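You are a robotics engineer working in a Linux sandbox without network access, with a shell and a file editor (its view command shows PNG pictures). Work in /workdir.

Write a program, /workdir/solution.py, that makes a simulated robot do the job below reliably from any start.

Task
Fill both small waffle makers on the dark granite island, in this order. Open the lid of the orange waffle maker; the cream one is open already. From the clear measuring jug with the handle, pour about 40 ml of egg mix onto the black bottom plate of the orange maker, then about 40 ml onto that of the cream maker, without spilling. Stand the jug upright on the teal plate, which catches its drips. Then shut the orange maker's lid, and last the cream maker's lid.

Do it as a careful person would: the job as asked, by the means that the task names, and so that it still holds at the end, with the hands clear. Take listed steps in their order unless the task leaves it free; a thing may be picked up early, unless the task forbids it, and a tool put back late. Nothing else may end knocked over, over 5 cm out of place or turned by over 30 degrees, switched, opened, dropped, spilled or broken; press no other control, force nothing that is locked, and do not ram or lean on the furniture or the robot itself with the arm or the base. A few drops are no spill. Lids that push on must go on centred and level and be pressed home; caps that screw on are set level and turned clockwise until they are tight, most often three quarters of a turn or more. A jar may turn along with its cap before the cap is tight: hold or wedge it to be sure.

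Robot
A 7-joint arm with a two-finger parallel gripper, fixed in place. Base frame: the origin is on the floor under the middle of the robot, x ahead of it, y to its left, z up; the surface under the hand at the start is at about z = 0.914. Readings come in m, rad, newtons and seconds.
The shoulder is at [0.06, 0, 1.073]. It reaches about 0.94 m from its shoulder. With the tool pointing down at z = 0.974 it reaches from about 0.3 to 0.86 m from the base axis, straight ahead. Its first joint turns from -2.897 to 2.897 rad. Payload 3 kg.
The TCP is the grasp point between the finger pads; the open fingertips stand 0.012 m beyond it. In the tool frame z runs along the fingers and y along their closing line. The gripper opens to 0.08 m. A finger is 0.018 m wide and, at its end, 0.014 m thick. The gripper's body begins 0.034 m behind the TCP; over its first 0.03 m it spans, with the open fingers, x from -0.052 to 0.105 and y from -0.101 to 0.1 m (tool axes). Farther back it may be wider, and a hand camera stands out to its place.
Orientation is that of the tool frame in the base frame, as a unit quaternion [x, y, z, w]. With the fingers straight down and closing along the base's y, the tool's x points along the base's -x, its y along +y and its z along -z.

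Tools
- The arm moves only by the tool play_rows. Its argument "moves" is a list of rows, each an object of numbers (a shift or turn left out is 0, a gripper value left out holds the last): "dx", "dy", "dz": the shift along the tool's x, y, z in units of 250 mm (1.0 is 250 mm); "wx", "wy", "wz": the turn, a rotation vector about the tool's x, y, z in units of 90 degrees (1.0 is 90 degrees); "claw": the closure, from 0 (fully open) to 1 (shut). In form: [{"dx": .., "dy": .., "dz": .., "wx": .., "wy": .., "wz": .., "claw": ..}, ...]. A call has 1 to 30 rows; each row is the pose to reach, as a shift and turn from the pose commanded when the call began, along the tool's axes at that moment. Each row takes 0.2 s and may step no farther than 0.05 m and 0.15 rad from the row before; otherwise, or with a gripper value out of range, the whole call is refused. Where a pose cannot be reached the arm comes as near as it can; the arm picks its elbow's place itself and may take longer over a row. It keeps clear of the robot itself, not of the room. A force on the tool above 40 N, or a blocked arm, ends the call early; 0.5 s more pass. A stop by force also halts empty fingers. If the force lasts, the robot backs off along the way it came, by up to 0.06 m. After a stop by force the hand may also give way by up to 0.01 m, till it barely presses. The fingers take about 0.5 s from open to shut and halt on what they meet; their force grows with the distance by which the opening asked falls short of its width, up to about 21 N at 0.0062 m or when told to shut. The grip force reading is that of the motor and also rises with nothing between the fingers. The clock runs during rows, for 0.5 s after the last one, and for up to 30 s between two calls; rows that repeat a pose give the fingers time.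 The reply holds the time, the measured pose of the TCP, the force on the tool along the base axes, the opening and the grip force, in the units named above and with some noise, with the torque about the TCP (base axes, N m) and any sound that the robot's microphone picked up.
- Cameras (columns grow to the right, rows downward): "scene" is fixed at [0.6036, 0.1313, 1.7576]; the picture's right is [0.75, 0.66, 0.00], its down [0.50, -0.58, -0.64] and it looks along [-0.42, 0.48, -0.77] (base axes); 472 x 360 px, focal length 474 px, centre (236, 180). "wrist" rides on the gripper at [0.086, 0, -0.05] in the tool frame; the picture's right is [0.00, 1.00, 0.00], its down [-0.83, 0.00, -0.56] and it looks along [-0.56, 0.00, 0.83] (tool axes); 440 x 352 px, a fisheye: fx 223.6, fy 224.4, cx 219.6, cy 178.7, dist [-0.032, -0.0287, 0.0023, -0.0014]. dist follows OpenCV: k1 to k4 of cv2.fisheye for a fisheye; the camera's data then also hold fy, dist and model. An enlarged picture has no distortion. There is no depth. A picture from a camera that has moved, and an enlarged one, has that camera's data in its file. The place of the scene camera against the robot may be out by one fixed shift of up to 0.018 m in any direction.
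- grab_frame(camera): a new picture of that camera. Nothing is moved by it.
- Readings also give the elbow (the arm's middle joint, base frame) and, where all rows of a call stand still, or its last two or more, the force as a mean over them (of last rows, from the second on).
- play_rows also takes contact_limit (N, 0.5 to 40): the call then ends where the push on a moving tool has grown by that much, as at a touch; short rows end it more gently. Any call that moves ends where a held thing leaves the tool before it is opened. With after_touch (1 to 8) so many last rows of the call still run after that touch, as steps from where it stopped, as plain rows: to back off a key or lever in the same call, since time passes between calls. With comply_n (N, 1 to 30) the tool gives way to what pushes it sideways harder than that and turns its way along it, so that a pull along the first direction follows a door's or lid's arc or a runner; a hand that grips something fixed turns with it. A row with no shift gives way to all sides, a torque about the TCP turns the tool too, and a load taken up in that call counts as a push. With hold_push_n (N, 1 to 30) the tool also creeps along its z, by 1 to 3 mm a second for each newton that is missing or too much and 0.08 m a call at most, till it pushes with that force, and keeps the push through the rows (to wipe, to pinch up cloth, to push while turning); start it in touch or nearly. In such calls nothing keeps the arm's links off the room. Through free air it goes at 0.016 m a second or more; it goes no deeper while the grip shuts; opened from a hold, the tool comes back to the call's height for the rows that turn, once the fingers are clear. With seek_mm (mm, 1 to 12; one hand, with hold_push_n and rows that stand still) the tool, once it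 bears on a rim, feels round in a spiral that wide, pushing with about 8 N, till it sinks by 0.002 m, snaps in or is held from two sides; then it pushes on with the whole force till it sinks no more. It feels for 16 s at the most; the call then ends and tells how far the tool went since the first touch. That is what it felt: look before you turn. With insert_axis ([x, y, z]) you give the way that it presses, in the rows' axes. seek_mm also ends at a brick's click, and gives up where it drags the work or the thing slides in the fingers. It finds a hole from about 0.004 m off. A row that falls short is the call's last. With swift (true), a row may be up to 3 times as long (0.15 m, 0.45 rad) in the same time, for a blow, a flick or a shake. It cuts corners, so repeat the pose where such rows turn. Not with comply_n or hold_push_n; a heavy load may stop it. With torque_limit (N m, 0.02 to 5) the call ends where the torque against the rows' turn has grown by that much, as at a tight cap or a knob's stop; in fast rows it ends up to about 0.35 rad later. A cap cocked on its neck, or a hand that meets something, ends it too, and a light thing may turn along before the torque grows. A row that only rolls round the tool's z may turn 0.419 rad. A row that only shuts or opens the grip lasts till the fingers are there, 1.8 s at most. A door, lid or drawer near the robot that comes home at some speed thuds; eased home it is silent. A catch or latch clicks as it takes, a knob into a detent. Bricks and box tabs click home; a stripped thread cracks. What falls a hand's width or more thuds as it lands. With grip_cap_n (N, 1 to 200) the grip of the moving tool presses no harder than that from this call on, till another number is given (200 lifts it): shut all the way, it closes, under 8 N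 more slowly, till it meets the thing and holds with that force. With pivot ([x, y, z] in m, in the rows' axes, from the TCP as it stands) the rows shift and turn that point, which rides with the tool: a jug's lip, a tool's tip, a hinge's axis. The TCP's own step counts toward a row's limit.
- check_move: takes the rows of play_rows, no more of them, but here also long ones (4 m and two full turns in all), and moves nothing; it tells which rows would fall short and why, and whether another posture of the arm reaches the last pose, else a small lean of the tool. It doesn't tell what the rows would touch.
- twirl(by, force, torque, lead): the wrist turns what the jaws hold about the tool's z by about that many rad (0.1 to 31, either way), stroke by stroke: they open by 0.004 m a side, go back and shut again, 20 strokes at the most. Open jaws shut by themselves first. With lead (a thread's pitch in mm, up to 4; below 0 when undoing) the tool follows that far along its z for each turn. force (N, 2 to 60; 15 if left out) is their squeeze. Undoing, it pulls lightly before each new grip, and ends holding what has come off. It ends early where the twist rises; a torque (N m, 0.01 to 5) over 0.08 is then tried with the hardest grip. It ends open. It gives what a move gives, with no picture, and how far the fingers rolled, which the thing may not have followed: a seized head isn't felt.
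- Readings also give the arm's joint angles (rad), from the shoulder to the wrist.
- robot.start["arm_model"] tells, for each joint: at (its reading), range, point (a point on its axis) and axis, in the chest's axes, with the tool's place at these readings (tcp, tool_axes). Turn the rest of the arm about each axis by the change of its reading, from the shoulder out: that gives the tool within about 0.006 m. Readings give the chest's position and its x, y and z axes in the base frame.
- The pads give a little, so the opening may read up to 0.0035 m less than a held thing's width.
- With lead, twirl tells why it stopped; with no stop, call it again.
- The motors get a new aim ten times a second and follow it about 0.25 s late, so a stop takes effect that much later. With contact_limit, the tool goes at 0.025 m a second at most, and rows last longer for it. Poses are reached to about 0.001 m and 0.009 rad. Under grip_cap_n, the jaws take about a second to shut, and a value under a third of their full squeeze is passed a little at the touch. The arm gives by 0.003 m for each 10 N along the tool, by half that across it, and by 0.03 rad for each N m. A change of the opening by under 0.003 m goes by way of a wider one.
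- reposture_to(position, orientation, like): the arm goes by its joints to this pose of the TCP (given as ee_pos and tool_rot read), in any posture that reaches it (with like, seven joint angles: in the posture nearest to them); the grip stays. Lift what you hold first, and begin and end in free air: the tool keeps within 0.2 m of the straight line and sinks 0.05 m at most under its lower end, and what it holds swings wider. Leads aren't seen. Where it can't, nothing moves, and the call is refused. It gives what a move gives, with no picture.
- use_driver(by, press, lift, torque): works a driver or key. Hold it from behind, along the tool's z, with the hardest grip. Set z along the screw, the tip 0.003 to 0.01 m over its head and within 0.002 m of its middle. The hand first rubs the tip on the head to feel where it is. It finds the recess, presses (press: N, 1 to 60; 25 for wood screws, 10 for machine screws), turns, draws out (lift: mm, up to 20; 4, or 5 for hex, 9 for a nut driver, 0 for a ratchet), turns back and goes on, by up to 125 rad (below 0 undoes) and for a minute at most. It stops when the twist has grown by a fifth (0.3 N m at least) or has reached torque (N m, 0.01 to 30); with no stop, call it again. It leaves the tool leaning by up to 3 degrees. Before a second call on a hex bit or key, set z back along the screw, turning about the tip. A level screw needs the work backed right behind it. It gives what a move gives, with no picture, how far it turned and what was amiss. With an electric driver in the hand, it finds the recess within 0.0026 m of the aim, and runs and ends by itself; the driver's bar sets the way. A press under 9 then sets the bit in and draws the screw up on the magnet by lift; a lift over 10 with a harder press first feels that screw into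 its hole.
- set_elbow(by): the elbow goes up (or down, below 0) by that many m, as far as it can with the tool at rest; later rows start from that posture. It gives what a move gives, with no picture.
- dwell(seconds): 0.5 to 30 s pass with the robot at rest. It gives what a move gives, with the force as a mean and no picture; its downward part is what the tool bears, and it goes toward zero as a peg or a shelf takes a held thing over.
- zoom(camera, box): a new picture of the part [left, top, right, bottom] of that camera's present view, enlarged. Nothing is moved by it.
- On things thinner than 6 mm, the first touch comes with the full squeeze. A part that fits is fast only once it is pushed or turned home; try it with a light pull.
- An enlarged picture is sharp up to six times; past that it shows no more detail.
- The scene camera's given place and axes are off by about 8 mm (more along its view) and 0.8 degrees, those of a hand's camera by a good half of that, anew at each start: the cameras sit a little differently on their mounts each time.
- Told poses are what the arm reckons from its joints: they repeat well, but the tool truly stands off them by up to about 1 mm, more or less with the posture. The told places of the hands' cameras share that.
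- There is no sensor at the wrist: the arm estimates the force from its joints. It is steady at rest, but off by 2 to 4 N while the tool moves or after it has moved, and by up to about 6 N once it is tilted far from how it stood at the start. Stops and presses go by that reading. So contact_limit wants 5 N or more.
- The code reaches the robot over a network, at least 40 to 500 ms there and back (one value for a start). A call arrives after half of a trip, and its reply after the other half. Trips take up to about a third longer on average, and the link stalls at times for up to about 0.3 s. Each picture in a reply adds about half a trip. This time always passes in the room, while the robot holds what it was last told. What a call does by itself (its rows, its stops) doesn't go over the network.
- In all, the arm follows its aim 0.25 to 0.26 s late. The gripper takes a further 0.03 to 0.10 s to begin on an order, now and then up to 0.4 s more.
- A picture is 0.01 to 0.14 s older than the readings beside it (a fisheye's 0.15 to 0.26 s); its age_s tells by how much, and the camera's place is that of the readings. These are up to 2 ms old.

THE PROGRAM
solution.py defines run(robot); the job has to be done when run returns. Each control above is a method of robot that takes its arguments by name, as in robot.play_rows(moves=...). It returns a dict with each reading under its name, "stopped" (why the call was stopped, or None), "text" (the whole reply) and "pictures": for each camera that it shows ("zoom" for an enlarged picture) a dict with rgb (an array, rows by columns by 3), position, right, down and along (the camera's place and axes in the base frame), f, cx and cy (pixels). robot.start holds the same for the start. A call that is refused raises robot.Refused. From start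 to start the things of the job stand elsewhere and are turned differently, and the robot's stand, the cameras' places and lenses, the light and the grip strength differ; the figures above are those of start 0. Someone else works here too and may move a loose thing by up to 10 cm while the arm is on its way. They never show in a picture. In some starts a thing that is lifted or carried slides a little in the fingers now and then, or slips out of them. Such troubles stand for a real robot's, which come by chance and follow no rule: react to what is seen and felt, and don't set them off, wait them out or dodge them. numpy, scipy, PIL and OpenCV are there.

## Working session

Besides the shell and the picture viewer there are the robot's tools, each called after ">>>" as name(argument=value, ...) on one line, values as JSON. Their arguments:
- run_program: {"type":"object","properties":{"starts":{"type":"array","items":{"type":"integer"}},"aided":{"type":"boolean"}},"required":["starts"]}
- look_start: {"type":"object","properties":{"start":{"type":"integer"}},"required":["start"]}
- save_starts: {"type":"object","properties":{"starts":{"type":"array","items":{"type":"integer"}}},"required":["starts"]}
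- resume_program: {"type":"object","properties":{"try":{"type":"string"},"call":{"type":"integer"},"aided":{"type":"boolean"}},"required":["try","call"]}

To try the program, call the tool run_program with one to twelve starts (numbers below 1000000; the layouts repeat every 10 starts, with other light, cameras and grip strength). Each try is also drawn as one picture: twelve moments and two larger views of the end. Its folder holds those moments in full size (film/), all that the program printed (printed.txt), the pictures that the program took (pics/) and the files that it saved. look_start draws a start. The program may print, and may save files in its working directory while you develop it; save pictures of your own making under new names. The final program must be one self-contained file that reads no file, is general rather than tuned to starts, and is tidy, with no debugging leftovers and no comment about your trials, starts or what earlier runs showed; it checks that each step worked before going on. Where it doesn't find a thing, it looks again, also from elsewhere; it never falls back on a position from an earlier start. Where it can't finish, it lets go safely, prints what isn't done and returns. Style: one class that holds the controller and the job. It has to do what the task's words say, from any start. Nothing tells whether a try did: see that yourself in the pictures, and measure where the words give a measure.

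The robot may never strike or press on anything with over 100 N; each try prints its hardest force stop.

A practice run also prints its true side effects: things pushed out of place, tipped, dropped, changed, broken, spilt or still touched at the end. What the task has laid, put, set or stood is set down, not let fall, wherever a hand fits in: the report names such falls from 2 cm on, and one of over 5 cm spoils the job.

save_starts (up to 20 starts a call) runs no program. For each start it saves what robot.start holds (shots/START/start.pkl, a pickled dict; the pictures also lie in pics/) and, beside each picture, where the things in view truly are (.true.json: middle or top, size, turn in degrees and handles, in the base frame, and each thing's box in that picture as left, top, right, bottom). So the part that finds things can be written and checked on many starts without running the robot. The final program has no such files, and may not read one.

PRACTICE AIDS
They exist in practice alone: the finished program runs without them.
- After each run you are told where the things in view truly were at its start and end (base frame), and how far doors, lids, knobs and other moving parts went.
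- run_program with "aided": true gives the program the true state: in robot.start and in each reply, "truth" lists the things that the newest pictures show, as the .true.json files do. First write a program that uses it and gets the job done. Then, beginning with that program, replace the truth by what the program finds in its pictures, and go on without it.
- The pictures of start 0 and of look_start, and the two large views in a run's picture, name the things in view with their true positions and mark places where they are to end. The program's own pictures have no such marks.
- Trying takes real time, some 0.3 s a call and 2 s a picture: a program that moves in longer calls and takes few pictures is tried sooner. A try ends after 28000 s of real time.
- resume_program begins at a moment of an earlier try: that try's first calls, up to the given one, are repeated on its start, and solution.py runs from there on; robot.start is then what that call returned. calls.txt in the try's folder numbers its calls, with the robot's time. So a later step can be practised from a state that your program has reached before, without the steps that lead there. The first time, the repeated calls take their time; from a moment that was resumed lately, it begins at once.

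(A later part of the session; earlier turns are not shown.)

```bash
cd /workdir; sed -n 1,420p solution.py
```

```text
"""Fill two waffle makers from a measuring jug, park the jug on the teal plate, shut both lids."""
import math
from collections import namedtuple
from functools import cached_property

import cv2
import numpy as np
from scipy import ndimage
from scipy.optimize import least_squares, minimize
from scipy.spatial.transform import Rotation

rad = math.radians
UP = np.array([0.0, 0.0, 1.0])
COUNTER = 0.914
GRANITE_TINT = np.array([1.08, 1.0, 0.86], np.float32)
PAD_CORNERS = np.array([[0.0093, 0.04925, -0.006], [0.0093, -0.04925, -0.006]])


def heading(angle):
    return np.array([math.cos(angle), math.sin(angle), 0.0])


def bearing(v):
    return math.atan2(v[1], v[0])


def wrap(angle):
    return (angle + math.pi) % (2 * math.pi) - math.pi


def turn(vector):
    return Rotation.from_rotvec(vector).as_matrix()


def at_height(p, z):
    return np.array([p[0], p[1], z])


def apart(a, b):
    """Distance in the plane of the counter."""
    return math.hypot(a[0] - b[0], a[1] - b[1])


def ramp(value, zero, one):
    return np.clip((value - zero) / (one - zero), 0, 1)


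def smooth(image, sigma):
    return cv2.GaussianBlur(image, (0, 0), sigma)


def climb(score, start, steps):
    """The local maximum of score near start, and its value."""
    start, steps, n = np.asarray(start), np.asarray(steps), len(start)
    best = minimize(lambda u: -score(start + u * steps), np.zeros(n), method='Nelder-Mead',
                    options=dict(initial_simplex=np.eye(n + 1, n, -1), xatol=0.02, fatol=1e-4))
    return start + best.x * steps, -best.fun


class Picture:
    """An image with its camera.

    'mount' corrects the told camera, as a shift and turn in its own axes; 'gains' correct its colours.
    """

    def __init__(self, data, mount=None, gains=1):
        self.data = data
        self.rgb = gains * np.asarray(data['rgb'], np.float32)
        self.grey = self.rgb.mean(axis=2)
        self.size = np.array(self.grey.shape[::-1])
        self.focal = np.array([data['f'], data.get('fy', data['f'])])
        self.dist = np.array(data['dist']) if 'dist' in data else None
        self.centre = np.array([data['cx'], data['cy']]) - 0.5
        self.axes = Rotation.from_matrix(np.column_stack([data['right'], data['down'], data['along']])).as_matrix()
        self.eye = np.array(data['position'], float)
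        if mount is not None:
            self.eye = self.eye + self.axes @ mount[:3]
            self.axes = self.axes @ turn(mount[3:])

    def pixels(self, points):
        v = (np.asarray(points) - self.eye) @ self.axes
        if self.dist is None:
            return self.centre + self.focal * v[..., :2] / np.maximum(v[..., 2:], 1e-6)
        off = np.maximum(np.hypot(v[..., 0], v[..., 1]), 1e-9)
        angle = np.minimum(np.arctan2(off, v[..., 2]), 1.3)
        bent = angle * np.polyval([*self.dist[::-1], 1.0], angle ** 2)
        return self.centre + self.focal * v[..., :2] * (bent / off)[..., None]

    def rays(self, pixels):
        xy = (np.asarray(pixels, float) - self.centre) / self.focal
        if self.dist is not None:
            flat = cv2.fisheye.undistortPoints(xy.reshape(-1, 1, 2), np.eye(3), self.dist)
            xy = flat.reshape(xy.shape)
        return np.concatenate([xy, np.ones_like(xy[..., :1])], axis=-1) @ self.axes.T

    def on_level(self, pixels, z):
        """Where the rays of these pixels meet the level z."""
        d = self.rays(pixels)
        return self.eye + d * (z - self.eye[2]) / np.minimum(d[..., 2:], -1e-3)

    def shows(self, pixels, margin=1):
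        inside = np.all((pixels >= margin) & (pixels <= self.size - 1 - margin), axis=-1)
        if self.dist is not None:
            inside &= np.linalg.norm((pixels - self.centre) / self.focal, axis=-1) < 0.95
        return inside

    def sample(self, image, pixels):
        return ndimage.map_coordinates(image, [pixels[..., 1], pixels[..., 0]], order=1, mode='nearest')

    def plan(self, image, middle, half, step):
        """The level through 'middle' seen from above: image (columns along x), seen mask, and each cell's place."""
        ticks = np.arange(-round(half / step), round(half / step) + 1) * step
        places = middle + np.stack([*np.meshgrid(ticks, ticks), np.zeros((len(ticks),) * 2)], axis=-1)
        pixels = self.pixels(places).astype(np.float32)
        return cv2.remap(image, pixels[..., 0], pixels[..., 1], cv2.INTER_CUBIC), self.shows(pixels), places

    def read(self, image, points):
        """The image's values at these points of the room, nan where they are out of view."""
        pixels = self.pixels(points)
        return np.where(self.shows(pixels), self.sample(image, pixels), np.nan)

    @cached_property
    def colours(self):
        """How much each pixel looks like each colour of the job, from 0 to 1."""
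        r, g, b = smooth(self.rgb, 0.6).transpose(2, 0, 1)
        full = np.maximum(r, g) + 25
        warm, yellow = (r - g) / full, (g - b) / full
        return dict(orange=ramp(warm - yellow, 0.14, 0.26) * ramp(warm, 0.15, 0.3),
                    cream=ramp(g, 50, 90) * ramp(yellow, 0.06, 0.12) * ramp(warm, 0.2, 0.14) * ramp(warm, -0.06, 0),
                    teal=ramp((np.minimum(g, 1.2 * b) - r) / full, 0.12, 0.3),
                    yolk=ramp(yellow, 0.28, 0.4) * ramp(warm, 0.02, 0.1) * ramp(g / full, 0.5, 0.58))

    @cached_property
    def shade(self):
        return np.log(smooth(self.grey, 0.7) + 15)

    def grain(self, blur):
        """The direction of lines and edges at each pixel, whatever their contrast, as a doubled angle."""
        rows, cols = np.gradient(self.shade)
        slope = cols + 1j * rows
        field = -slope ** 2 / (np.abs(slope) ** 2 + 0.04 ** 2)
        return smooth(field.real, blur), smooth(field.imag, blur)

    def follows(self, grain, curve):
        """How well lines in the picture run along a closed curve: about 0 by chance, 1 at best."""
        pixels = self.pixels(curve)
        way = np.roll(pixels, -1, axis=-2) - np.roll(pixels, 1, axis=-2)
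        angle = 2 * np.arctan2(way[..., 1], way[..., 0])
        along = self.sample(grain[0], pixels) * np.cos(angle) + self.sample(grain[1], pixels) * np.sin(angle)
        return np.mean(along * self.shows(pixels), axis=-1)

    def spots(self, image, middle, half, high, low, least):
        """Places on the level of 'middle' where the image is higher in one ring round them than in another, best first."""
        step = 0.0025
        plan, seen, places = self.plan(image, middle, half, step)
        ticks = np.arange(-round(max(*high, *low) / step), round(max(*high, *low) / step) + 1) * step
        radius = np.hypot(*np.meshgrid(ticks, ticks))
        rings = [(radius >= inner) & (radius <= outer) for inner, outer in (high, low)]
        response = cv2.filter2D(plan * seen, -1, rings[0] / rings[0].sum() - rings[1] / rings[1].sum())
        below = np.linalg.norm(places - self.eye, axis=-1) < 2.5 * (self.eye[2] - middle[2])
        tops = seen & below & (response > least) & (response == ndimage.maximum_filter(response, 15))
        return places[tops][np.argsort(-response[tops])]


def colour_gains(frames):
    """The factors on red, green and blue that take the camera's colour cast off the dark granite in these frames."""
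    rgb = np.concatenate([smooth(Picture(frame).rgb, 1.5).reshape(-1, 3) for frame in frames])
    grey = rgb.mean(axis=1)
    stone = rgb[(np.ptp(rgb, axis=1) < 0.35 * grey + 8) & (grey > 25) & (grey < 90)]
    return GRANITE_TINT / np.median(stone / stone[:, 1:2], axis=0)


def band_pass(image, fine, coarse):
    return smooth(image, fine) - smooth(image, coarse)


def peak_shift(before, peak, after):
    """Sub-sample place of a maximum from its two neighbours."""
    return 0.5 * (before - after) / np.minimum(before - 2 * peak + after, -1e-9)


def granite_matches(a, b, middle, reach):
    """Pixel pairs of two pictures that show the same specks of the counter."""
    step, half = 0.0015, 11
    plans = []
    for picture in (a, b):
        image, seen, places = picture.plan(picture.rgb, middle, 0.36, step)
        grey = np.maximum(image.mean(axis=2), 0)
        steep = np.linalg.norm(places - picture.eye, axis=-1) < 1.75 * (picture.eye[2] - COUNTER)
        stone = seen & steep & (np.ptp(image, axis=2) < 0.25 * grey + 14) & (grey < 150)
        stone = cv2.erode(stone.astype(np.uint8), np.ones((2 * half + 1,) * 2, np.uint8))
        plans.append((band_pass(np.log(grey + 15), 0.8, 5), stone))
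    (first, stone_a), (second, stone_b) = plans
    wide = half + reach
    pairs = []
    for row in range(wide, len(first) - wide, 10):
        for col in range(wide, len(first) - wide, 10):
            if not (stone_a[row, col] and stone_b[row, col]):
                continue
            score = cv2.matchTemplate(second[row - wide:row + wide + 1, col - wide:col + wide + 1],
                                      first[row - half:row + half + 1, col - half:col + half + 1],
                                      cv2.TM_CCOEFF_NORMED)
            _, best, _, (x, y) = cv2.minMaxLoc(score)
            if best > 0.7 and 0 < x < 2 * reach and 0 < y < 2 * reach:
                shift = [x - reach + peak_shift(*score[y, x - 1:x + 2]), y - reach + peak_shift(*score[y - 1:y + 2, x]), 0]
                pairs.append((a.pixels(places[row, col]), b.pixels(places[row, col] + step * np.array(shift))))
    return np.array(pairs).reshape(-1, 2, 2)


def find_pad_corner(picture, image, corner, axes):
    """The pixel of a dark finger pad's corner against the white finger. 'corner' is given in the tool's 'axes'."""
    outward = np.sign(corner[1] - (picture.eye @ axes)[1])
    along = np.linspace(0.001, 0.011, 11)[:, None]
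    border = corner + np.concatenate([along * [0, -0.05 * outward, 1], along * [-1, 0, 0]])
    across = np.repeat([[0, 0.0006 * outward, 0], [0, 0, -0.0008]], len(along), axis=0)
    white, dark, pixel = (picture.pixels(points @ axes.T) for points in (border + across, border - across, corner))

    def contrast(shift):
        step = picture.sample(image, white + shift[..., None, :]) - picture.sample(image, dark + shift[..., None, :])
        return np.sqrt(np.maximum(step, 0)).mean(axis=-1)

    shifts = np.mgrid[-35.0:36, -35.0:36].reshape(2, -1).T
    return pixel + climb(contrast, shifts[contrast(shifts).argmax()], [0.5, 0.5])[0]


def calibrate_mount(frames, middle, position, axes):
    """How the wrist camera sits on its mount, from the counter's pattern and the open fingers in several frames.

    The tool's pose is that of the last frame. Returns the correction and the number of specks that agree with it.
    """
    mount, agreeing = np.zeros(6), 0
    spread = np.array([0.004] * 3 + [0.006] * 3)
    corners = position @ axes + PAD_CORNERS
    blend = smooth(np.mean([Picture(frame).grey for frame in frames], axis=0), 0.6)
    pads = [find_pad_corner(Picture(frames[-1]), blend, corner, axes) for corner in corners]
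    for reach, tolerance in ((16, 0.002), (4, 0.0006)):
        pictures = [Picture(frame, mount) for frame in frames]
        links = [(i, j, granite_matches(pictures[i], pictures[j], middle, reach))
                 for i in range(len(frames)) for j in range(i)]
        links = [link for link in links if len(link[2])]
        if not links:
            break

        def gaps(m):
            views = [Picture(frame, m) for frame in frames]
            return np.concatenate([(views[i].on_level(px[:, 0], COUNTER) - views[j].on_level(px[:, 1], COUNTER))[:, :2]
                                   for i, j, px in links])

        def misses(m):
            specks = gaps(m).ravel() / tolerance
            fingers = (Picture(frames[-1], m).pixels(corners @ axes.T) - pads).ravel()
            return np.r_[np.sign(specks) * np.sqrt(np.log1p(specks ** 2)), 20 * fingers, m / spread]

        mount = least_squares(misses, mount, x_scale=spread).x
        agreeing = int(np.sum(np.linalg.norm(gaps(mount), axis=1) < 0.0012))
    return mount, agreeing


# A waffle maker: the middle of its black plate's edge, the bearing of its handle, the opening of its lid.
Maker = namedtuple('Maker', 'middle front lid')
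SHUT, OPEN = 0.0, rad(102)
HINGE = np.array([-0.0745, 0, 0.002])
LID_RINGS = [(0.0588, 0.004), (0.0597, 0.022), (0.050, 0.032)]
LID_LEGS, LID_LEGS_WIDTH = np.array([0.069, 0, 0.016]), 0.05
BASE_APOTHEM, IRON_EDGE, IRON_TOP, IRON_FLOOR = 0.0575, 0.0535, 0.964, 0.956
WELL_RADIUS, WELL_TAPER, WELL_VOLUME, ML_PER_METRE = 0.0498, 0.07, 58.5, 7760


def circle(middle, radius, angles=np.radians(np.arange(0, 360, 4))):
    return middle + np.stack([radius * np.cos(angles), radius * np.sin(angles), 0 * angles], axis=-1)


def octagon(middle, apothem, front, per_side=9):
    angles = (np.arange(8 * per_side) / per_side - 0.5) * math.pi / 4
    return circle(middle, apothem / np.cos((angles + math.pi / 8) % (math.pi / 4) - math.pi / 8), angles + front)


def on_lid(maker, points):
    """Where points of the lid stand. They are given for the shut lid, from the maker's middle, with x to its front."""
    swung = HINGE + (np.asarray(points) - HINGE) @ turn([0, -maker.lid, 0]).T
    return maker.middle + swung @ turn(maker.front * UP).T


def lid_mask(picture, colour):
    """The lid's colour, without the fringe that blur spreads onto darker things beside it."""
    red = smooth(picture.rgb[..., 0], 0.6)
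    return picture.colours[colour] * ramp(red / (ndimage.maximum_filter(red, 7) + 1), 0.4, 0.7)


def lid_outline(picture, mask, maker):
    """How well the lid's outline bounds the mask, from 0 to 1."""
    rays = on_lid(maker, np.concatenate([octagon(z * UP, apothem, 0, 1) for apothem, z in LID_RINGS])) - picture.eye
    sight = rays.mean(axis=0)
    corners = rays * (sight @ sight) / (rays @ sight)[:, None]
    across = np.linalg.svd(sight[None])[2][1:]
    hull = corners[cv2.convexHull((corners @ across.T).astype(np.float32), returnPoints=False)[:, 0]]
    sides = np.roll(hull, -1, axis=0) - hull
    outward = np.cross(sides, sight)
    outward *= (np.sign(np.sum(outward * (hull - sight), axis=1)) / np.linalg.norm(outward, axis=1))[:, None]
    edge = picture.eye + hull + np.linspace(0.1, 0.9, 6)[:, None, None] * sides
    gaps = np.array([0.0005, 0.0012, 0.002, 0.003])[:, None, None, None] * outward
    step = picture.read(mask, edge - gaps) - picture.read(mask, edge + gaps)
    return np.average(np.nan_to_num(step).mean(axis=(0, 1)), weights=np.linalg.norm(sides, axis=1))


def fit_lid(picture, colour, maker):
    """The maker near the given one whose lid fits the picture best, and how well it fits."""
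    def placed(v):
        return Maker(at_height(v, IRON_TOP), v[2], maker.lid)

    mask = lid_mask(picture, colour)
    best, score = climb(lambda v: lid_outline(picture, mask, placed(v)),
                        [*maker.middle[:2], maker.front], [0.002, 0.002, 0.04])
    return placed(best), score


def find_shut_maker(picture, colour, near, within):
    """A shut maker seen from above. The lines of print on its lid lie toward the hinge."""
    label = [[x, y, 0.032] for x in np.arange(-0.036, -0.004, 0.001) for y in np.arange(-0.03, 0.031, 0.005)]
    for spot in picture.spots(picture.colours[colour], at_height(near, 0.99), within, (0, 0.055), (0.065, 0.08), 0.3)[:3]:
        maker, score = max((fit_lid(picture, colour, Maker(spot, rad(front), SHUT)) for front in (0, 15, 30)),
                           key=lambda fit: fit[1])
        if score > 0.45:
            plain = np.nanmedian(picture.read(picture.shade, on_lid(maker, circle(0.032 * UP, 0.045))))
            turned = [maker._replace(front=wrap(maker.front + k * math.pi / 4)) for k in range(8)]
            return max(turned, key=lambda m: np.nanmean(np.abs(picture.read(picture.shade, on_lid(m, label)) - plain)))
    return None


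def fit_iron(picture, near):
    """The middle of a black waffle plate close to 'near', by its edge against the grey base, or None."""
    def contrast(v):
        centre = at_height(v, IRON_TOP)
        step = (picture.read(picture.shade, circle(centre, IRON_EDGE + gap))
                - picture.read(picture.shade, circle(centre, IRON_EDGE - gap)))
        return np.mean(np.clip(np.nan_to_num(step), -0.5, 0.5))

    middle = near[:2]
    for gap in (0.002, 0.001):
        middle, score = climb(contrast, middle, [gap, gap])
    return at_height(middle, IRON_TOP) if score > 0.13 else None


def lid_face(picture, colour, maker):
    """How much of the coloured frame round the lid's black plate shows where it should be in view, from 0 to 1."""
    rings = np.array([octagon(LID_RINGS[0][1] * UP, apothem, 0, 3) for apothem in (0.04, 0.054, 0.0555, 0.057, 0.0585)])
    shades = picture.read(picture.colours[colour], on_lid(maker, rings))
    frame = shades[1:].max(axis=0) - np.nan_to_num(shades[0])
    return np.nansum(frame) / max(np.isfinite(frame).sum(), 8)


def find_open_maker(picture, colour, near, within):
    """An open maker seen from above: a black plate in a grey octagon, with a lid of this colour standing behind it.

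    One that stands right at 'near' need not show as much of its lid.
    """
    image = np.minimum(picture.shade, math.log(150))
    grain = picture.grain(1.2)
    turns = np.radians(np.arange(0, 45, 0.25))
    for spot in picture.spots(image, at_height(near, IRON_TOP), within, (0.054, 0.058), (0.044, 0.052), 0.05)[:10]:
        middle = fit_iron(picture, spot)
        if middle is None:
            continue
        side = max(turns, key=lambda front: picture.follows(grain, octagon(middle, BASE_APOTHEM, front)))
        maker = max((Maker(middle, wrap(side + k * math.pi / 4), OPEN) for k in range(8)),
                    key=lambda turned: lid_face(picture, colour, turned))
        if lid_face(picture, colour, maker) > (0.4 if apart(middle, near) < 0.02 else 0.65):
            return maker
    return None


def pour_side(maker):
    """The bearing of the spout in pouring: toward the hinge, a little askew to pass the maker's neighbours."""
    return maker.front + math.pi - 0.4


def yellowness(picture, maker):
    """The hue, cell by cell, of that half of a waffle plate which the pouring jug leaves in view."""
    middle = at_height(maker.middle, IRON_FLOOR)
    image, seen, places = picture.plan(smooth(picture.rgb, 1.5), middle, 0.043, 0.001)
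    offsets = places - middle
    cells = image[seen & (np.linalg.norm(offsets, axis=-1) < 0.043) & (offsets @ heading(pour_side(maker)) > 0)]
    return (cells[:, 1] - cells[:, 2]) / (cells[:, 1] + 10)


def fit_edge(picture, outline, start, reaches):
    """Fit an outline to an edge in the picture, to a fraction of a pixel.

    'outline' gives, for the lengths that are fitted, points and their directions toward the edge's dark side.
    Returns those lengths and the share of the points that agree.
    """
    image, values = smooth(picture.grey, 0.6), np.array(start)
    for reach in reaches:
        points, darkward = outline(values)
        steps = np.arange(-reach - 0.001, reach + 0.001, 1e-4)
        profiles = picture.read(image, points[:, None] + steps[:, None] * darkward[:, None])
        fall = np.nan_to_num(-ndimage.gaussian_filter1d(profiles, 3, axis=1, order=1))
        rows, best = np.arange(len(points)), 10 + fall[:, 10:-10].argmax(axis=1)
        before, peak, after = (fall[rows, best + k] for k in (-1, 0, 1))
        clear = (peak > np.maximum(before, after)) & (peak > 0.2 * np.percentile(peak, 75))
        edge = points + (steps[best] + 1e-4 * clear * peak_shift(before, peak, after))[:, None] * darkward

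        def misses(v):
            return clear * np.sum((edge - outline(v)[0]) * darkward, axis=1) / 1e-4

        for loss in ('soft_l1', 'cauchy'):
            values = least_squares(misses, values, loss=loss, x_scale=1e-3).x
    return values, np.mean(clear & (np.abs(misses(values)) < 2))


def read_volume(picture, maker):
    """The ml at rest on a waffle plate (below 0 on a dry one), or None where no clear level shows.

    The lower the liquid stands in the well, the smaller its disc looks within the maker's octagon, and the more
    it seems shifted toward the camera. Both signs have to agree.
    """
    away = bearing(maker.middle - picture.eye)
    ahead = heading(away)[:2]
    sides = np.repeat(maker.front + np.radians([0, 45, -45, 90, -90, 135, -135]), 30)
    along = np.resize(np.linspace(-0.019, 0.019, 30), len(sides))[:, None]
```

```bash
cd /workdir; sed -n 420,830p solution.py
```

```text
    along = np.resize(np.linspace(-0.019, 0.019, 30), len(sides))[:, None]

    def arc(toward, sign):
        outward = circle(np.zeros(3), 1, toward + np.radians(np.arange(-105, 106)))
        return lambda v: (at_height(v, IRON_TOP) + v[2] * outward, sign * outward)

    def base(v):
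        outward = circle(np.zeros(3), 1, sides + v[3] / BASE_APOTHEM)
        return at_height(v, IRON_TOP) + v[2] * outward + along * np.cross(UP, outward), outward

    ring, _ = fit_edge(picture, arc(away + math.pi, -1), [*maker.middle[:2], IRON_EDGE], (0.003, 0.0015, 0.0008))
    start = [*(ring[:2] - 0.0005 * ahead), ring[2] * BASE_APOTHEM / IRON_EDGE, 0]
    (*middle, apothem, _), base_share = fit_edge(picture, base, start, (0.0007, 0.0005))
    scale = apothem / BASE_APOTHEM
    (*centre, radius), disc_share = fit_edge(picture, arc(away, 1), [*(middle - 0.001 * ahead), 0.049 * scale], (0.003, 0.001))
    height, shift = (picture.eye[2] - IRON_TOP) / scale, np.subtract(middle, centre) @ ahead
    by_shift = height * shift / (apart(middle, picture.eye) - shift)
    by_size = (WELL_RADIUS - radius / scale) / (radius / scale / height + WELL_TAPER)
    if min(base_share, disc_share) < 0.45 or abs(by_shift - by_size) > 0.0008:
        return None
    return WELL_VOLUME - ML_PER_METRE * (by_shift + by_size) / 2


Plate = namedtuple('Plate', 'middle')
PLATE_RADIUS, PLATE_RIM, PLATE_FLOOR = 0.0995, 0.934, 0.920


def find_plate(picture, near, within):
    """The teal plate, which may be partly hidden."""
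    image = picture.colours['teal']

    def bounded(v):
        centre = at_height(v, PLATE_RIM)
        return np.mean([np.nan_to_num(picture.read(image, circle(centre, PLATE_RADIUS - gap))
                                      - picture.read(image, circle(centre, PLATE_RADIUS + gap)))
                        for gap in (0.001, 0.0025, 0.005, 0.008)])

    for spot in picture.spots(image, at_height(near, PLATE_RIM), within, (0.07, 0.095), (0.105, 0.12), 0.1)[:3]:
        middle, score = climb(bounded, spot[:2], [0.005, 0.005])
        if score > 0.25:
            return Plate(at_height(middle, PLATE_FLOOR))
    return None


# The standing jug: the middle of its foot and the bearing of its handle.
# Its points are given from that middle, with x toward the handle.
Jug = namedtuple('Jug', 'middle handle')
PINCH, LIP, TOE = np.array([0.091, 0, 0.118]), np.array([-0.069, 0, 0.1447]), np.array([-0.049, 0, 0])
RIM_RADIUS, HANDLE_WIDTH, EGG_DEPTH = 0.0587, 0.022, 0.02
FROM_SPOUT = np.radians(np.arange(-180, 180, 3))
SPOUT = np.exp(-(FROM_SPOUT / 0.33) ** 2)
RIM = circle((LIP[2] + 0.0013 * SPOUT[:, None]) * UP, RIM_RADIUS + 0.0103 * SPOUT, FROM_SPOUT + math.pi)
BOTTOM = circle(0.008 * UP, 0.048)
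HANDLE_TOP = np.array([[x, side * 0.0108, 0.132] for side in (1, -1) for x in np.linspace(0.054, 0.088, 18)[::side]])


def yolk_spots(picture, near, within):
    """Where a jug may stand, on the level of 'near', by the yellow specks of the egg mix."""
    spots = picture.spots(picture.colours['yolk'], near + EGG_DEPTH * UP, within, (0, 0.022), (0.04, 0.06), 0.02)
    return [spot - EGG_DEPTH * UP for spot in spots[:3]]


def fit_jug(picture, near):
    """An upright jug within 3 cm of 'near', by its rim and its handle, or None."""
    def likeness(grain, middle, handle):
        rim, top = (picture.follows(grain, middle + curve @ turn(handle * UP).T) for curve in (RIM, HANDLE_TOP))
        return 0.8 * rim + 0.2 * top

    coarse, fine = picture.grain(2.5), picture.grain(1.3)
    _, _, places = picture.plan(picture.grey, near, 0.03, 0.002)
    places = places.reshape(-1, 1, 3)
    places = places[np.argsort(-picture.follows(coarse, circle(places + LIP[2] * UP, RIM_RADIUS)))[:25]]
    starts = []
    for handle in np.radians(np.arange(0, 360, 3)):
        scores = likeness(coarse, places, handle)
        starts.append((scores.max(), [*places[scores.argmax(), 0, :2], handle]))
    best, score = max((climb(lambda v: likeness(fine, at_height(v, near[2]), v[2]), start, [0.001, 0.001, 0.02])
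                       for _, start in sorted(starts, reverse=True)[:8]), key=lambda fit: fit[1])
    return Jug(at_height(best, near[2]), wrap(best[2])) if score > 0.38 else None


class Hold(namedtuple('Hold', 'swing out up')):
    """The jug in the fingers: its tilt when they point straight down, and the place of the pinch on it."""

    def in_tool(self, points):
        c, s = math.cos(self.swing), math.sin(self.swing)
        return (points - [self.out, 0, self.up]) @ np.array([[-c, 0, -s], [0, 1, 0], [s, 0, -c]])

    def is_sound(self):
        """Whether the pads lie well on the handle's corner."""
        return self.out < 0.101 and self.up < 0.136 and self.out + self.up < 0.229

    def can_pour(self):
        return self.is_sound() and rad(63) < self.swing < rad(100)


def fit_hold(picture, position, axes, expected, leeway):
    """The hold within 'leeway' rad of the expected one, by the jug's rim, or None.

    Seen from straight above, the rim is close and half out of view. There the jug's bottom counts too,
    and the pinch is taken not to have moved inward.
    """
    def placed(curve, swing, pinch):
        return position + Hold(swing, 0, 0).in_tool(curve[::2] - pinch[..., None, :]) @ axes.T

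    def likeness(grain, swing, pinch):
        score = picture.follows(grain, placed(RIM, swing, pinch))
        if above:
            score += 0.5 * picture.follows(fine, placed(BOTTOM, swing, pinch))
            score -= 20 * np.maximum(expected.out - 0.002 - pinch[..., 0], 0)
        return score

    above = expected.swing < rad(40)
    fine = picture.grain(1.6)
    first, second = (picture.grain(3.5), picture.grain(2.4)) if above else (picture.grain(2.5), fine)
    pinches = np.mgrid[0.072:0.112:0.00125, 0:1, 0.11:0.146:0.00125].reshape(3, -1).T
    starts = []
    for swing in expected.swing + np.arange(-leeway, leeway, rad(1.5)):
        scores = likeness(first, swing, pinches)
        starts.append((scores.max(), [swing, *pinches[scores.argmax()]]))
    best, score = max((climb(lambda v: likeness(second, v[0], v[1:]), start, [0.015, 0.001, 0.0005, 0.001])
                       for _, start in sorted(starts, reverse=True)[:6]), key=lambda fit: fit[1])
    in_view = picture.shows(picture.pixels(placed(RIM, best[0], best[1:]))).mean()
    return Hold(best[0], best[1], best[3]) if score > 0.35 * max(in_view, 0.5) else None


def bare_place(picture, near):
    """The place closest to 'near' where nothing but dark granite shows, with room enough for the jug."""
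    step = 0.004
    image, seen, places = picture.plan(smooth(picture.rgb, 2), near, 0.16, step)
    bare = seen & (image.max(axis=2) < 105) & (np.ptp(image, axis=2) < 30)
    room = step * ndimage.distance_transform_edt(ndimage.binary_closing(bare, iterations=2))
    score = np.minimum(room, 0.068) - 0.2 * np.linalg.norm(places - near, axis=-1)
    return places.reshape(-1, 3)[score.argmax()]


SHOULDER = np.array([0.06, 0.0, 0.0])
TWIST_RANGE = (-5.2, 0.5)
CAMERA_SLANT = rad(34)
TRIES = 4
PORTION, ENOUGH, COVERING = 40.0, 35.0, 15.5
CARRY_TILT, READ_TILT, DRY_TILT, WET_TILT, LAST_TILT = np.radians([50, 60, 66.5, 72, 88])
POURING_TIME = 4.1


def arm_bearing(point):
    return bearing(point - SHOULDER)


def round_base(angle, radius, z):
    return at_height(SHOULDER + radius * heading(angle), z)


def hand(side, lean):
    """Tool axes with the camera toward the bearing 'side' and the fingers leaning that way from plumb."""
    x = heading(side) * math.cos(lean) + UP * math.sin(lean)
    z = heading(side) * math.sin(lean) - UP * math.cos(lean)
    return np.column_stack([x, np.cross(z, x), z])


def side_of(axes):
    return bearing(axes[:, 1]) + math.pi / 2


def twist_for(side, position):
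    """The turn of the hand against the arm that comes nearest to this camera side within the wrist's range."""
    centre = np.mean(TWIST_RANGE)
    return np.clip(centre + wrap(side - arm_bearing(position) - centre), *TWIST_RANGE)


def tilt_for(volume, onset):
    """How much further the jug has to tip to give so many ml, if it begins to pour at the tilt 'onset'."""
    return rad(volume / np.interp(onset, np.radians([69, 73]), [12.7, 10.5]))


class Trouble(Exception):
    """A step did not go as planned."""


class Touch(Trouble):
    """The hand met something on its way."""


class Short(Trouble):
    """The arm could not follow all the way."""


class WaffleJob:
    """The robot's controller and the job."""

    def __init__(self, robot):
        self.robot = robot
        self.claw = 0.0
        self.mount = np.zeros(6)
        self.gains = 1
        self.hub = None
        self.places = {}
        self.makers = {}
        self.hold = None
        self.rest = None
        self.onset = DRY_TILT
        self.dry_hue = None
        self.volume = 0.0
        self.note(robot.start)
        self.first_frame = robot.start['pictures']['wrist']
        camera = Picture(self.first_frame)
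        self.camera_place = self.axes.T @ (camera.eye - self.position)
        self.camera_axes = self.axes.T @ camera.axes

    # Moving

    def note(self, reply):
        self.position = np.array(reply['ee_pos'], float)
        self.axes = Rotation.from_quat(reply['tool_rot']).as_matrix()
        self.wrist_angle = reply['joint angles'][6]
        self.gap = reply['finger_gap']
        self.time = reply['time']
        return reply

    def play(self, poses, **options):
        """Lead the tool through these poses, one a row."""
        for first in range(0, len(poses), 22):
            rows = []
            for position, axes in poses[first:first + 22]:
                shift = self.axes.T @ (position - self.position) / 0.25
                spin = Rotation.from_matrix(self.axes.T @ axes).as_rotvec() / (math.pi / 2)
                rows.append(dict(zip(('dx', 'dy', 'dz', 'wx', 'wy', 'wz', 'claw'), map(float, [*shift, *spin, self.claw]))))
            try:
                reply = self.note(self.robot.play_rows(moves=rows, **options))
            except self.robot.Refused as refusal:
                raise Short(f'a move was refused: {refusal}') from None
            if reply['stopped']:
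                raise (Touch if 'contact_limit' in options else Trouble)(f'a move was stopped: {reply["stopped"]}')
            if np.linalg.norm(self.position - position) > 0.009 or Rotation.from_matrix(self.axes.T @ axes).magnitude() > 0.07:
                raise Short('the arm fell short of a pose')

    def move(self, position, axes=None, stride=0.04, spin=0.12, **options):
        """A straight move, in rows of at most 'stride' m and 'spin' rad."""
        shift = position - self.position
        rotation = np.zeros(3) if axes is None else Rotation.from_matrix(axes @ self.axes.T).as_rotvec()
        count = math.ceil(max(np.linalg.norm(shift) / stride, np.linalg.norm(rotation) / spin, 1))
        self.play([(self.position + part * shift, turn(part * rotation) @ self.axes)
                   for part in np.arange(1, count + 1) / count], **options)

    def travel(self, position, axes, stride=0.04, spin=0.12):
        """A move round the base, the hand turning the way its wrist allows; then the elbow is raised again."""
        twist = -math.pi - self.wrist_angle
        twist += wrap(side_of(self.axes) - arm_bearing(self.position) - twist)
        start = np.array([arm_bearing(self.position), apart(self.position, SHOULDER), self.position[2], twist])
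        goal = np.array([arm_bearing(position), apart(position, SHOULDER), position[2], twist_for(side_of(axes), position)])
        upright, upright_goal = (turn(-side_of(a) * UP) @ a for a in (self.axes, axes))
        lean = Rotation.from_matrix(upright_goal @ upright.T).as_rotvec()
        way = goal - start
        length = np.linalg.norm(way[:3] * [max(start[1], goal[1]), 1, 1])
        count = math.ceil(max(length / stride, math.hypot(way[0] + way[3], np.linalg.norm(lean)) / spin, 1))
        poses = []
        for part in np.arange(1, count + 1) / count:
            now = start + part * way
            poses.append((round_base(*now[:3]), turn((now[0] + now[3]) * UP) @ turn(part * lean) @ upright))
        self.play(poses)
        self.raise_elbow()

    def travel_toward(self, position, axes, **pace):
        """Travel to a pose for looking, or as near to it as the arm reaches."""
        try:
            self.travel(position, axes, **pace)
        except Short:
            if self.position[2] < min(1.15, position[2] - 0.02):
                raise

    def raise_elbow(self):
        try:
            self.note(self.robot.set_elbow(by=0.2))
        except self.robot.Refused:
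            pass

    def grip(self, claw, **options):
        self.claw = claw
        self.play([(self.position, self.axes)], **options)
        self.wait(0.5)

    def wait(self, seconds):
        self.note(self.robot.dwell(seconds=seconds))

    def rise_to(self, z, stride=0.04):
        if self.position[2] < z - 0.005:
            self.move(at_height(self.position, z), stride=stride)

    def swing_to_hub(self, z, **pace):
        """To the free place in front of the makers, without turning the wrist."""
        self.travel(at_height(self.hub, z), turn((arm_bearing(self.hub) - arm_bearing(self.position)) * UP) @ self.axes, **pace)

    def let_go(self, claw):
        """Open the fingers and draw them back."""
        self.grip(claw)
        self.hold = None
        self.move(self.position - 0.05 * self.axes[:, 2], stride=0.02)

    # Looking

    def corrected(self, frame):
        """A frame of the wrist camera, with what has been learnt about that camera."""
        return Picture(frame, self.mount, self.gains)

    def photo(self):
        self.wait(0.5)
        return self.corrected(self.robot.grab_frame(camera='wrist')['pictures']['wrist'])

    def overview(self):
        return Picture(self.robot.grab_frame(camera='scene')['pictures']['scene'])

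    def zoom(self, points):
        """An enlarged wrist picture that holds these points."""
        right, down, along = (self.axes @ self.camera_axes).T
        camera = self.corrected({**self.first_frame, 'position': self.position + self.axes @ self.camera_place,
                                 'right': right, 'down': down, 'along': along})
        pixels = camera.pixels(points)
        centre, half = (pixels.min(axis=0) + pixels.max(axis=0)) / 2, max(np.ptp(pixels, axis=0).max() / 2, 20)
        centre = np.clip(centre, 10, camera.size - 10)
        box = [*np.maximum(centre - half, 0), *np.minimum(centre + half, camera.size)]
        return self.corrected(self.robot.zoom(camera='wrist', box=[int(round(v)) for v in box])['pictures']['zoom'])

    def look_at(self, point, side=None, back=None, height=1.36):
        """A picture of a point from above, the camera standing 'back' from it toward the bearing 'side'."""
        side = bearing(self.hub - point) if side is None else side
        back = max(0.15, apart(point, self.hub) - 0.1) if back is None else back
        eye = at_height(point + back * heading(side), height)
        axes = hand(side, CAMERA_SLANT - math.atan2(back, height - point[2]))
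        self.rise_to(1.19)
        self.travel_toward(eye - axes @ self.camera_place, axes)
        return self.photo()

    def locate(self, name, finder, attempt=0):
        """Look for a thing where it was last seen, then from other sides, then all along the counter."""
        last = self.places.get(name, at_height(self.hub, COUNTER))
        views = [(last, aside) for aside in np.roll([0, 0.7, -0.7], -attempt)]
        views += [(round_base(angle, 0.55, COUNTER), 0) for angle in arm_bearing(self.hub) + np.array([0, 0.6, -0.6, 1.2, -1.2])
                  if abs(angle) < rad(115)]
        for point, aside in views:
            found = finder(self.look_at(point, bearing(self.hub - point) + aside), point)
            if found and apart(found.middle, point) > 0.12:
                found = finder(self.look_at(found.middle), found.middle)
            if found:
                self.places[name] = found.middle
                return found
        raise Trouble(f'the {name} was not found')

    def locate_maker(self, colour, attempt=0):
        def finder(picture, near):
            return find_open_maker(picture, colour, near, 0.35) or find_shut_maker(picture, colour, near, 0.35)

        self.makers[colour] = self.locate(f'{colour} maker', finder, attempt)
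        return self.makers[colour]

    def locate_plate(self):
        return self.locate('teal plate', lambda picture, near: find_plate(picture, near, 0.35))

    def locate_jug(self, attempt=0):
        def finder(picture, near):
            near = at_height(near, self.places.get('jug', COUNTER * UP)[2])
            jugs = (fit_jug(self.zoom(circle(spot + LIP[2] * UP, 0.11)), spot) for spot in [*yolk_spots(picture, near, 0.35), near])
            return next(filter(None, jugs), None)

        return self.locate('jug', finder, attempt)

    def survey(self):
        """Find the working area, and learn how the wrist camera sits and how it renders colours."""
        if arm_bearing(self.position) > rad(90):
            # The robot's own mast is in the way of a straight rise on this side.
            self.move(round_base(rad(80), min(apart(self.position, SHOULDER), 0.39), self.position[2]))
        self.rise_to(1.33)
        for angle in np.radians([45, 0, 80, -45, -90, -135]):
            pictures = [self.overview(), self.photo()]
            spots = [spot for picture in pictures
                     for spot in picture.spots(picture.colours['orange'], 0.99 * UP, 1.0, (0, 0.05), (0.075, 0.09), 0.45)
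                     if 0.3 < apart(spot, SHOULDER) < 0.9]
            if spots:
                break
            self.travel(round_base(angle, 0.42, 1.33), hand(angle + math.pi, 0))
        else:
            raise Trouble('the orange maker was not found')
        orange = spots[0]
        outward = arm_bearing(orange)
        self.hub = round_base(outward + 0.1, 0.42, 1.33)
        self.swing_to_hub(1.33)
        middle = at_height(self.hub + (apart(orange, SHOULDER) - 0.42) * heading(outward + 0.4), COUNTER)
        for lift in (0, 0.03):
            frames = [self.look_at(middle, outward + twist, back, height + lift).data
                      for twist, back, height in ((-math.pi, 0.16, 1.31), (-math.pi / 2, 0.12, 1.27), (0, 0.03, 1.29))]
            self.mount, agreeing = calibrate_mount(frames, middle, self.position, self.axes)
            if agreeing > 40:
                break
        self.gains = colour_gains(frames)
        self.places = {'orange maker': orange, 'cream maker': middle, 'teal plate': middle}
        for picture in [self.overview(), *map(self.corrected, frames)]:
            cream, plate = find_open_maker(picture, 'cream', middle, 0.4), find_plate(picture, middle, 0.6)
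            self.places.update({name: thing.middle for name, thing in (('cream maker', cream), ('teal plate', plate)) if thing})
            for spot in yolk_spots(picture, middle, 0.6)[:1]:
                if apart(spot, SHOULDER) < 0.8:
                    self.places.setdefault('jug', spot)

    # Lids

    def set_lid(self, colour, goal):
        """Open or shut a lid until a look from above shows it so."""
        for attempt in range(TRIES + 1):
            maker = self.locate_maker(colour, attempt // 2)
            if maker.lid == goal:
                return
            if attempt < TRIES:
                try:
```

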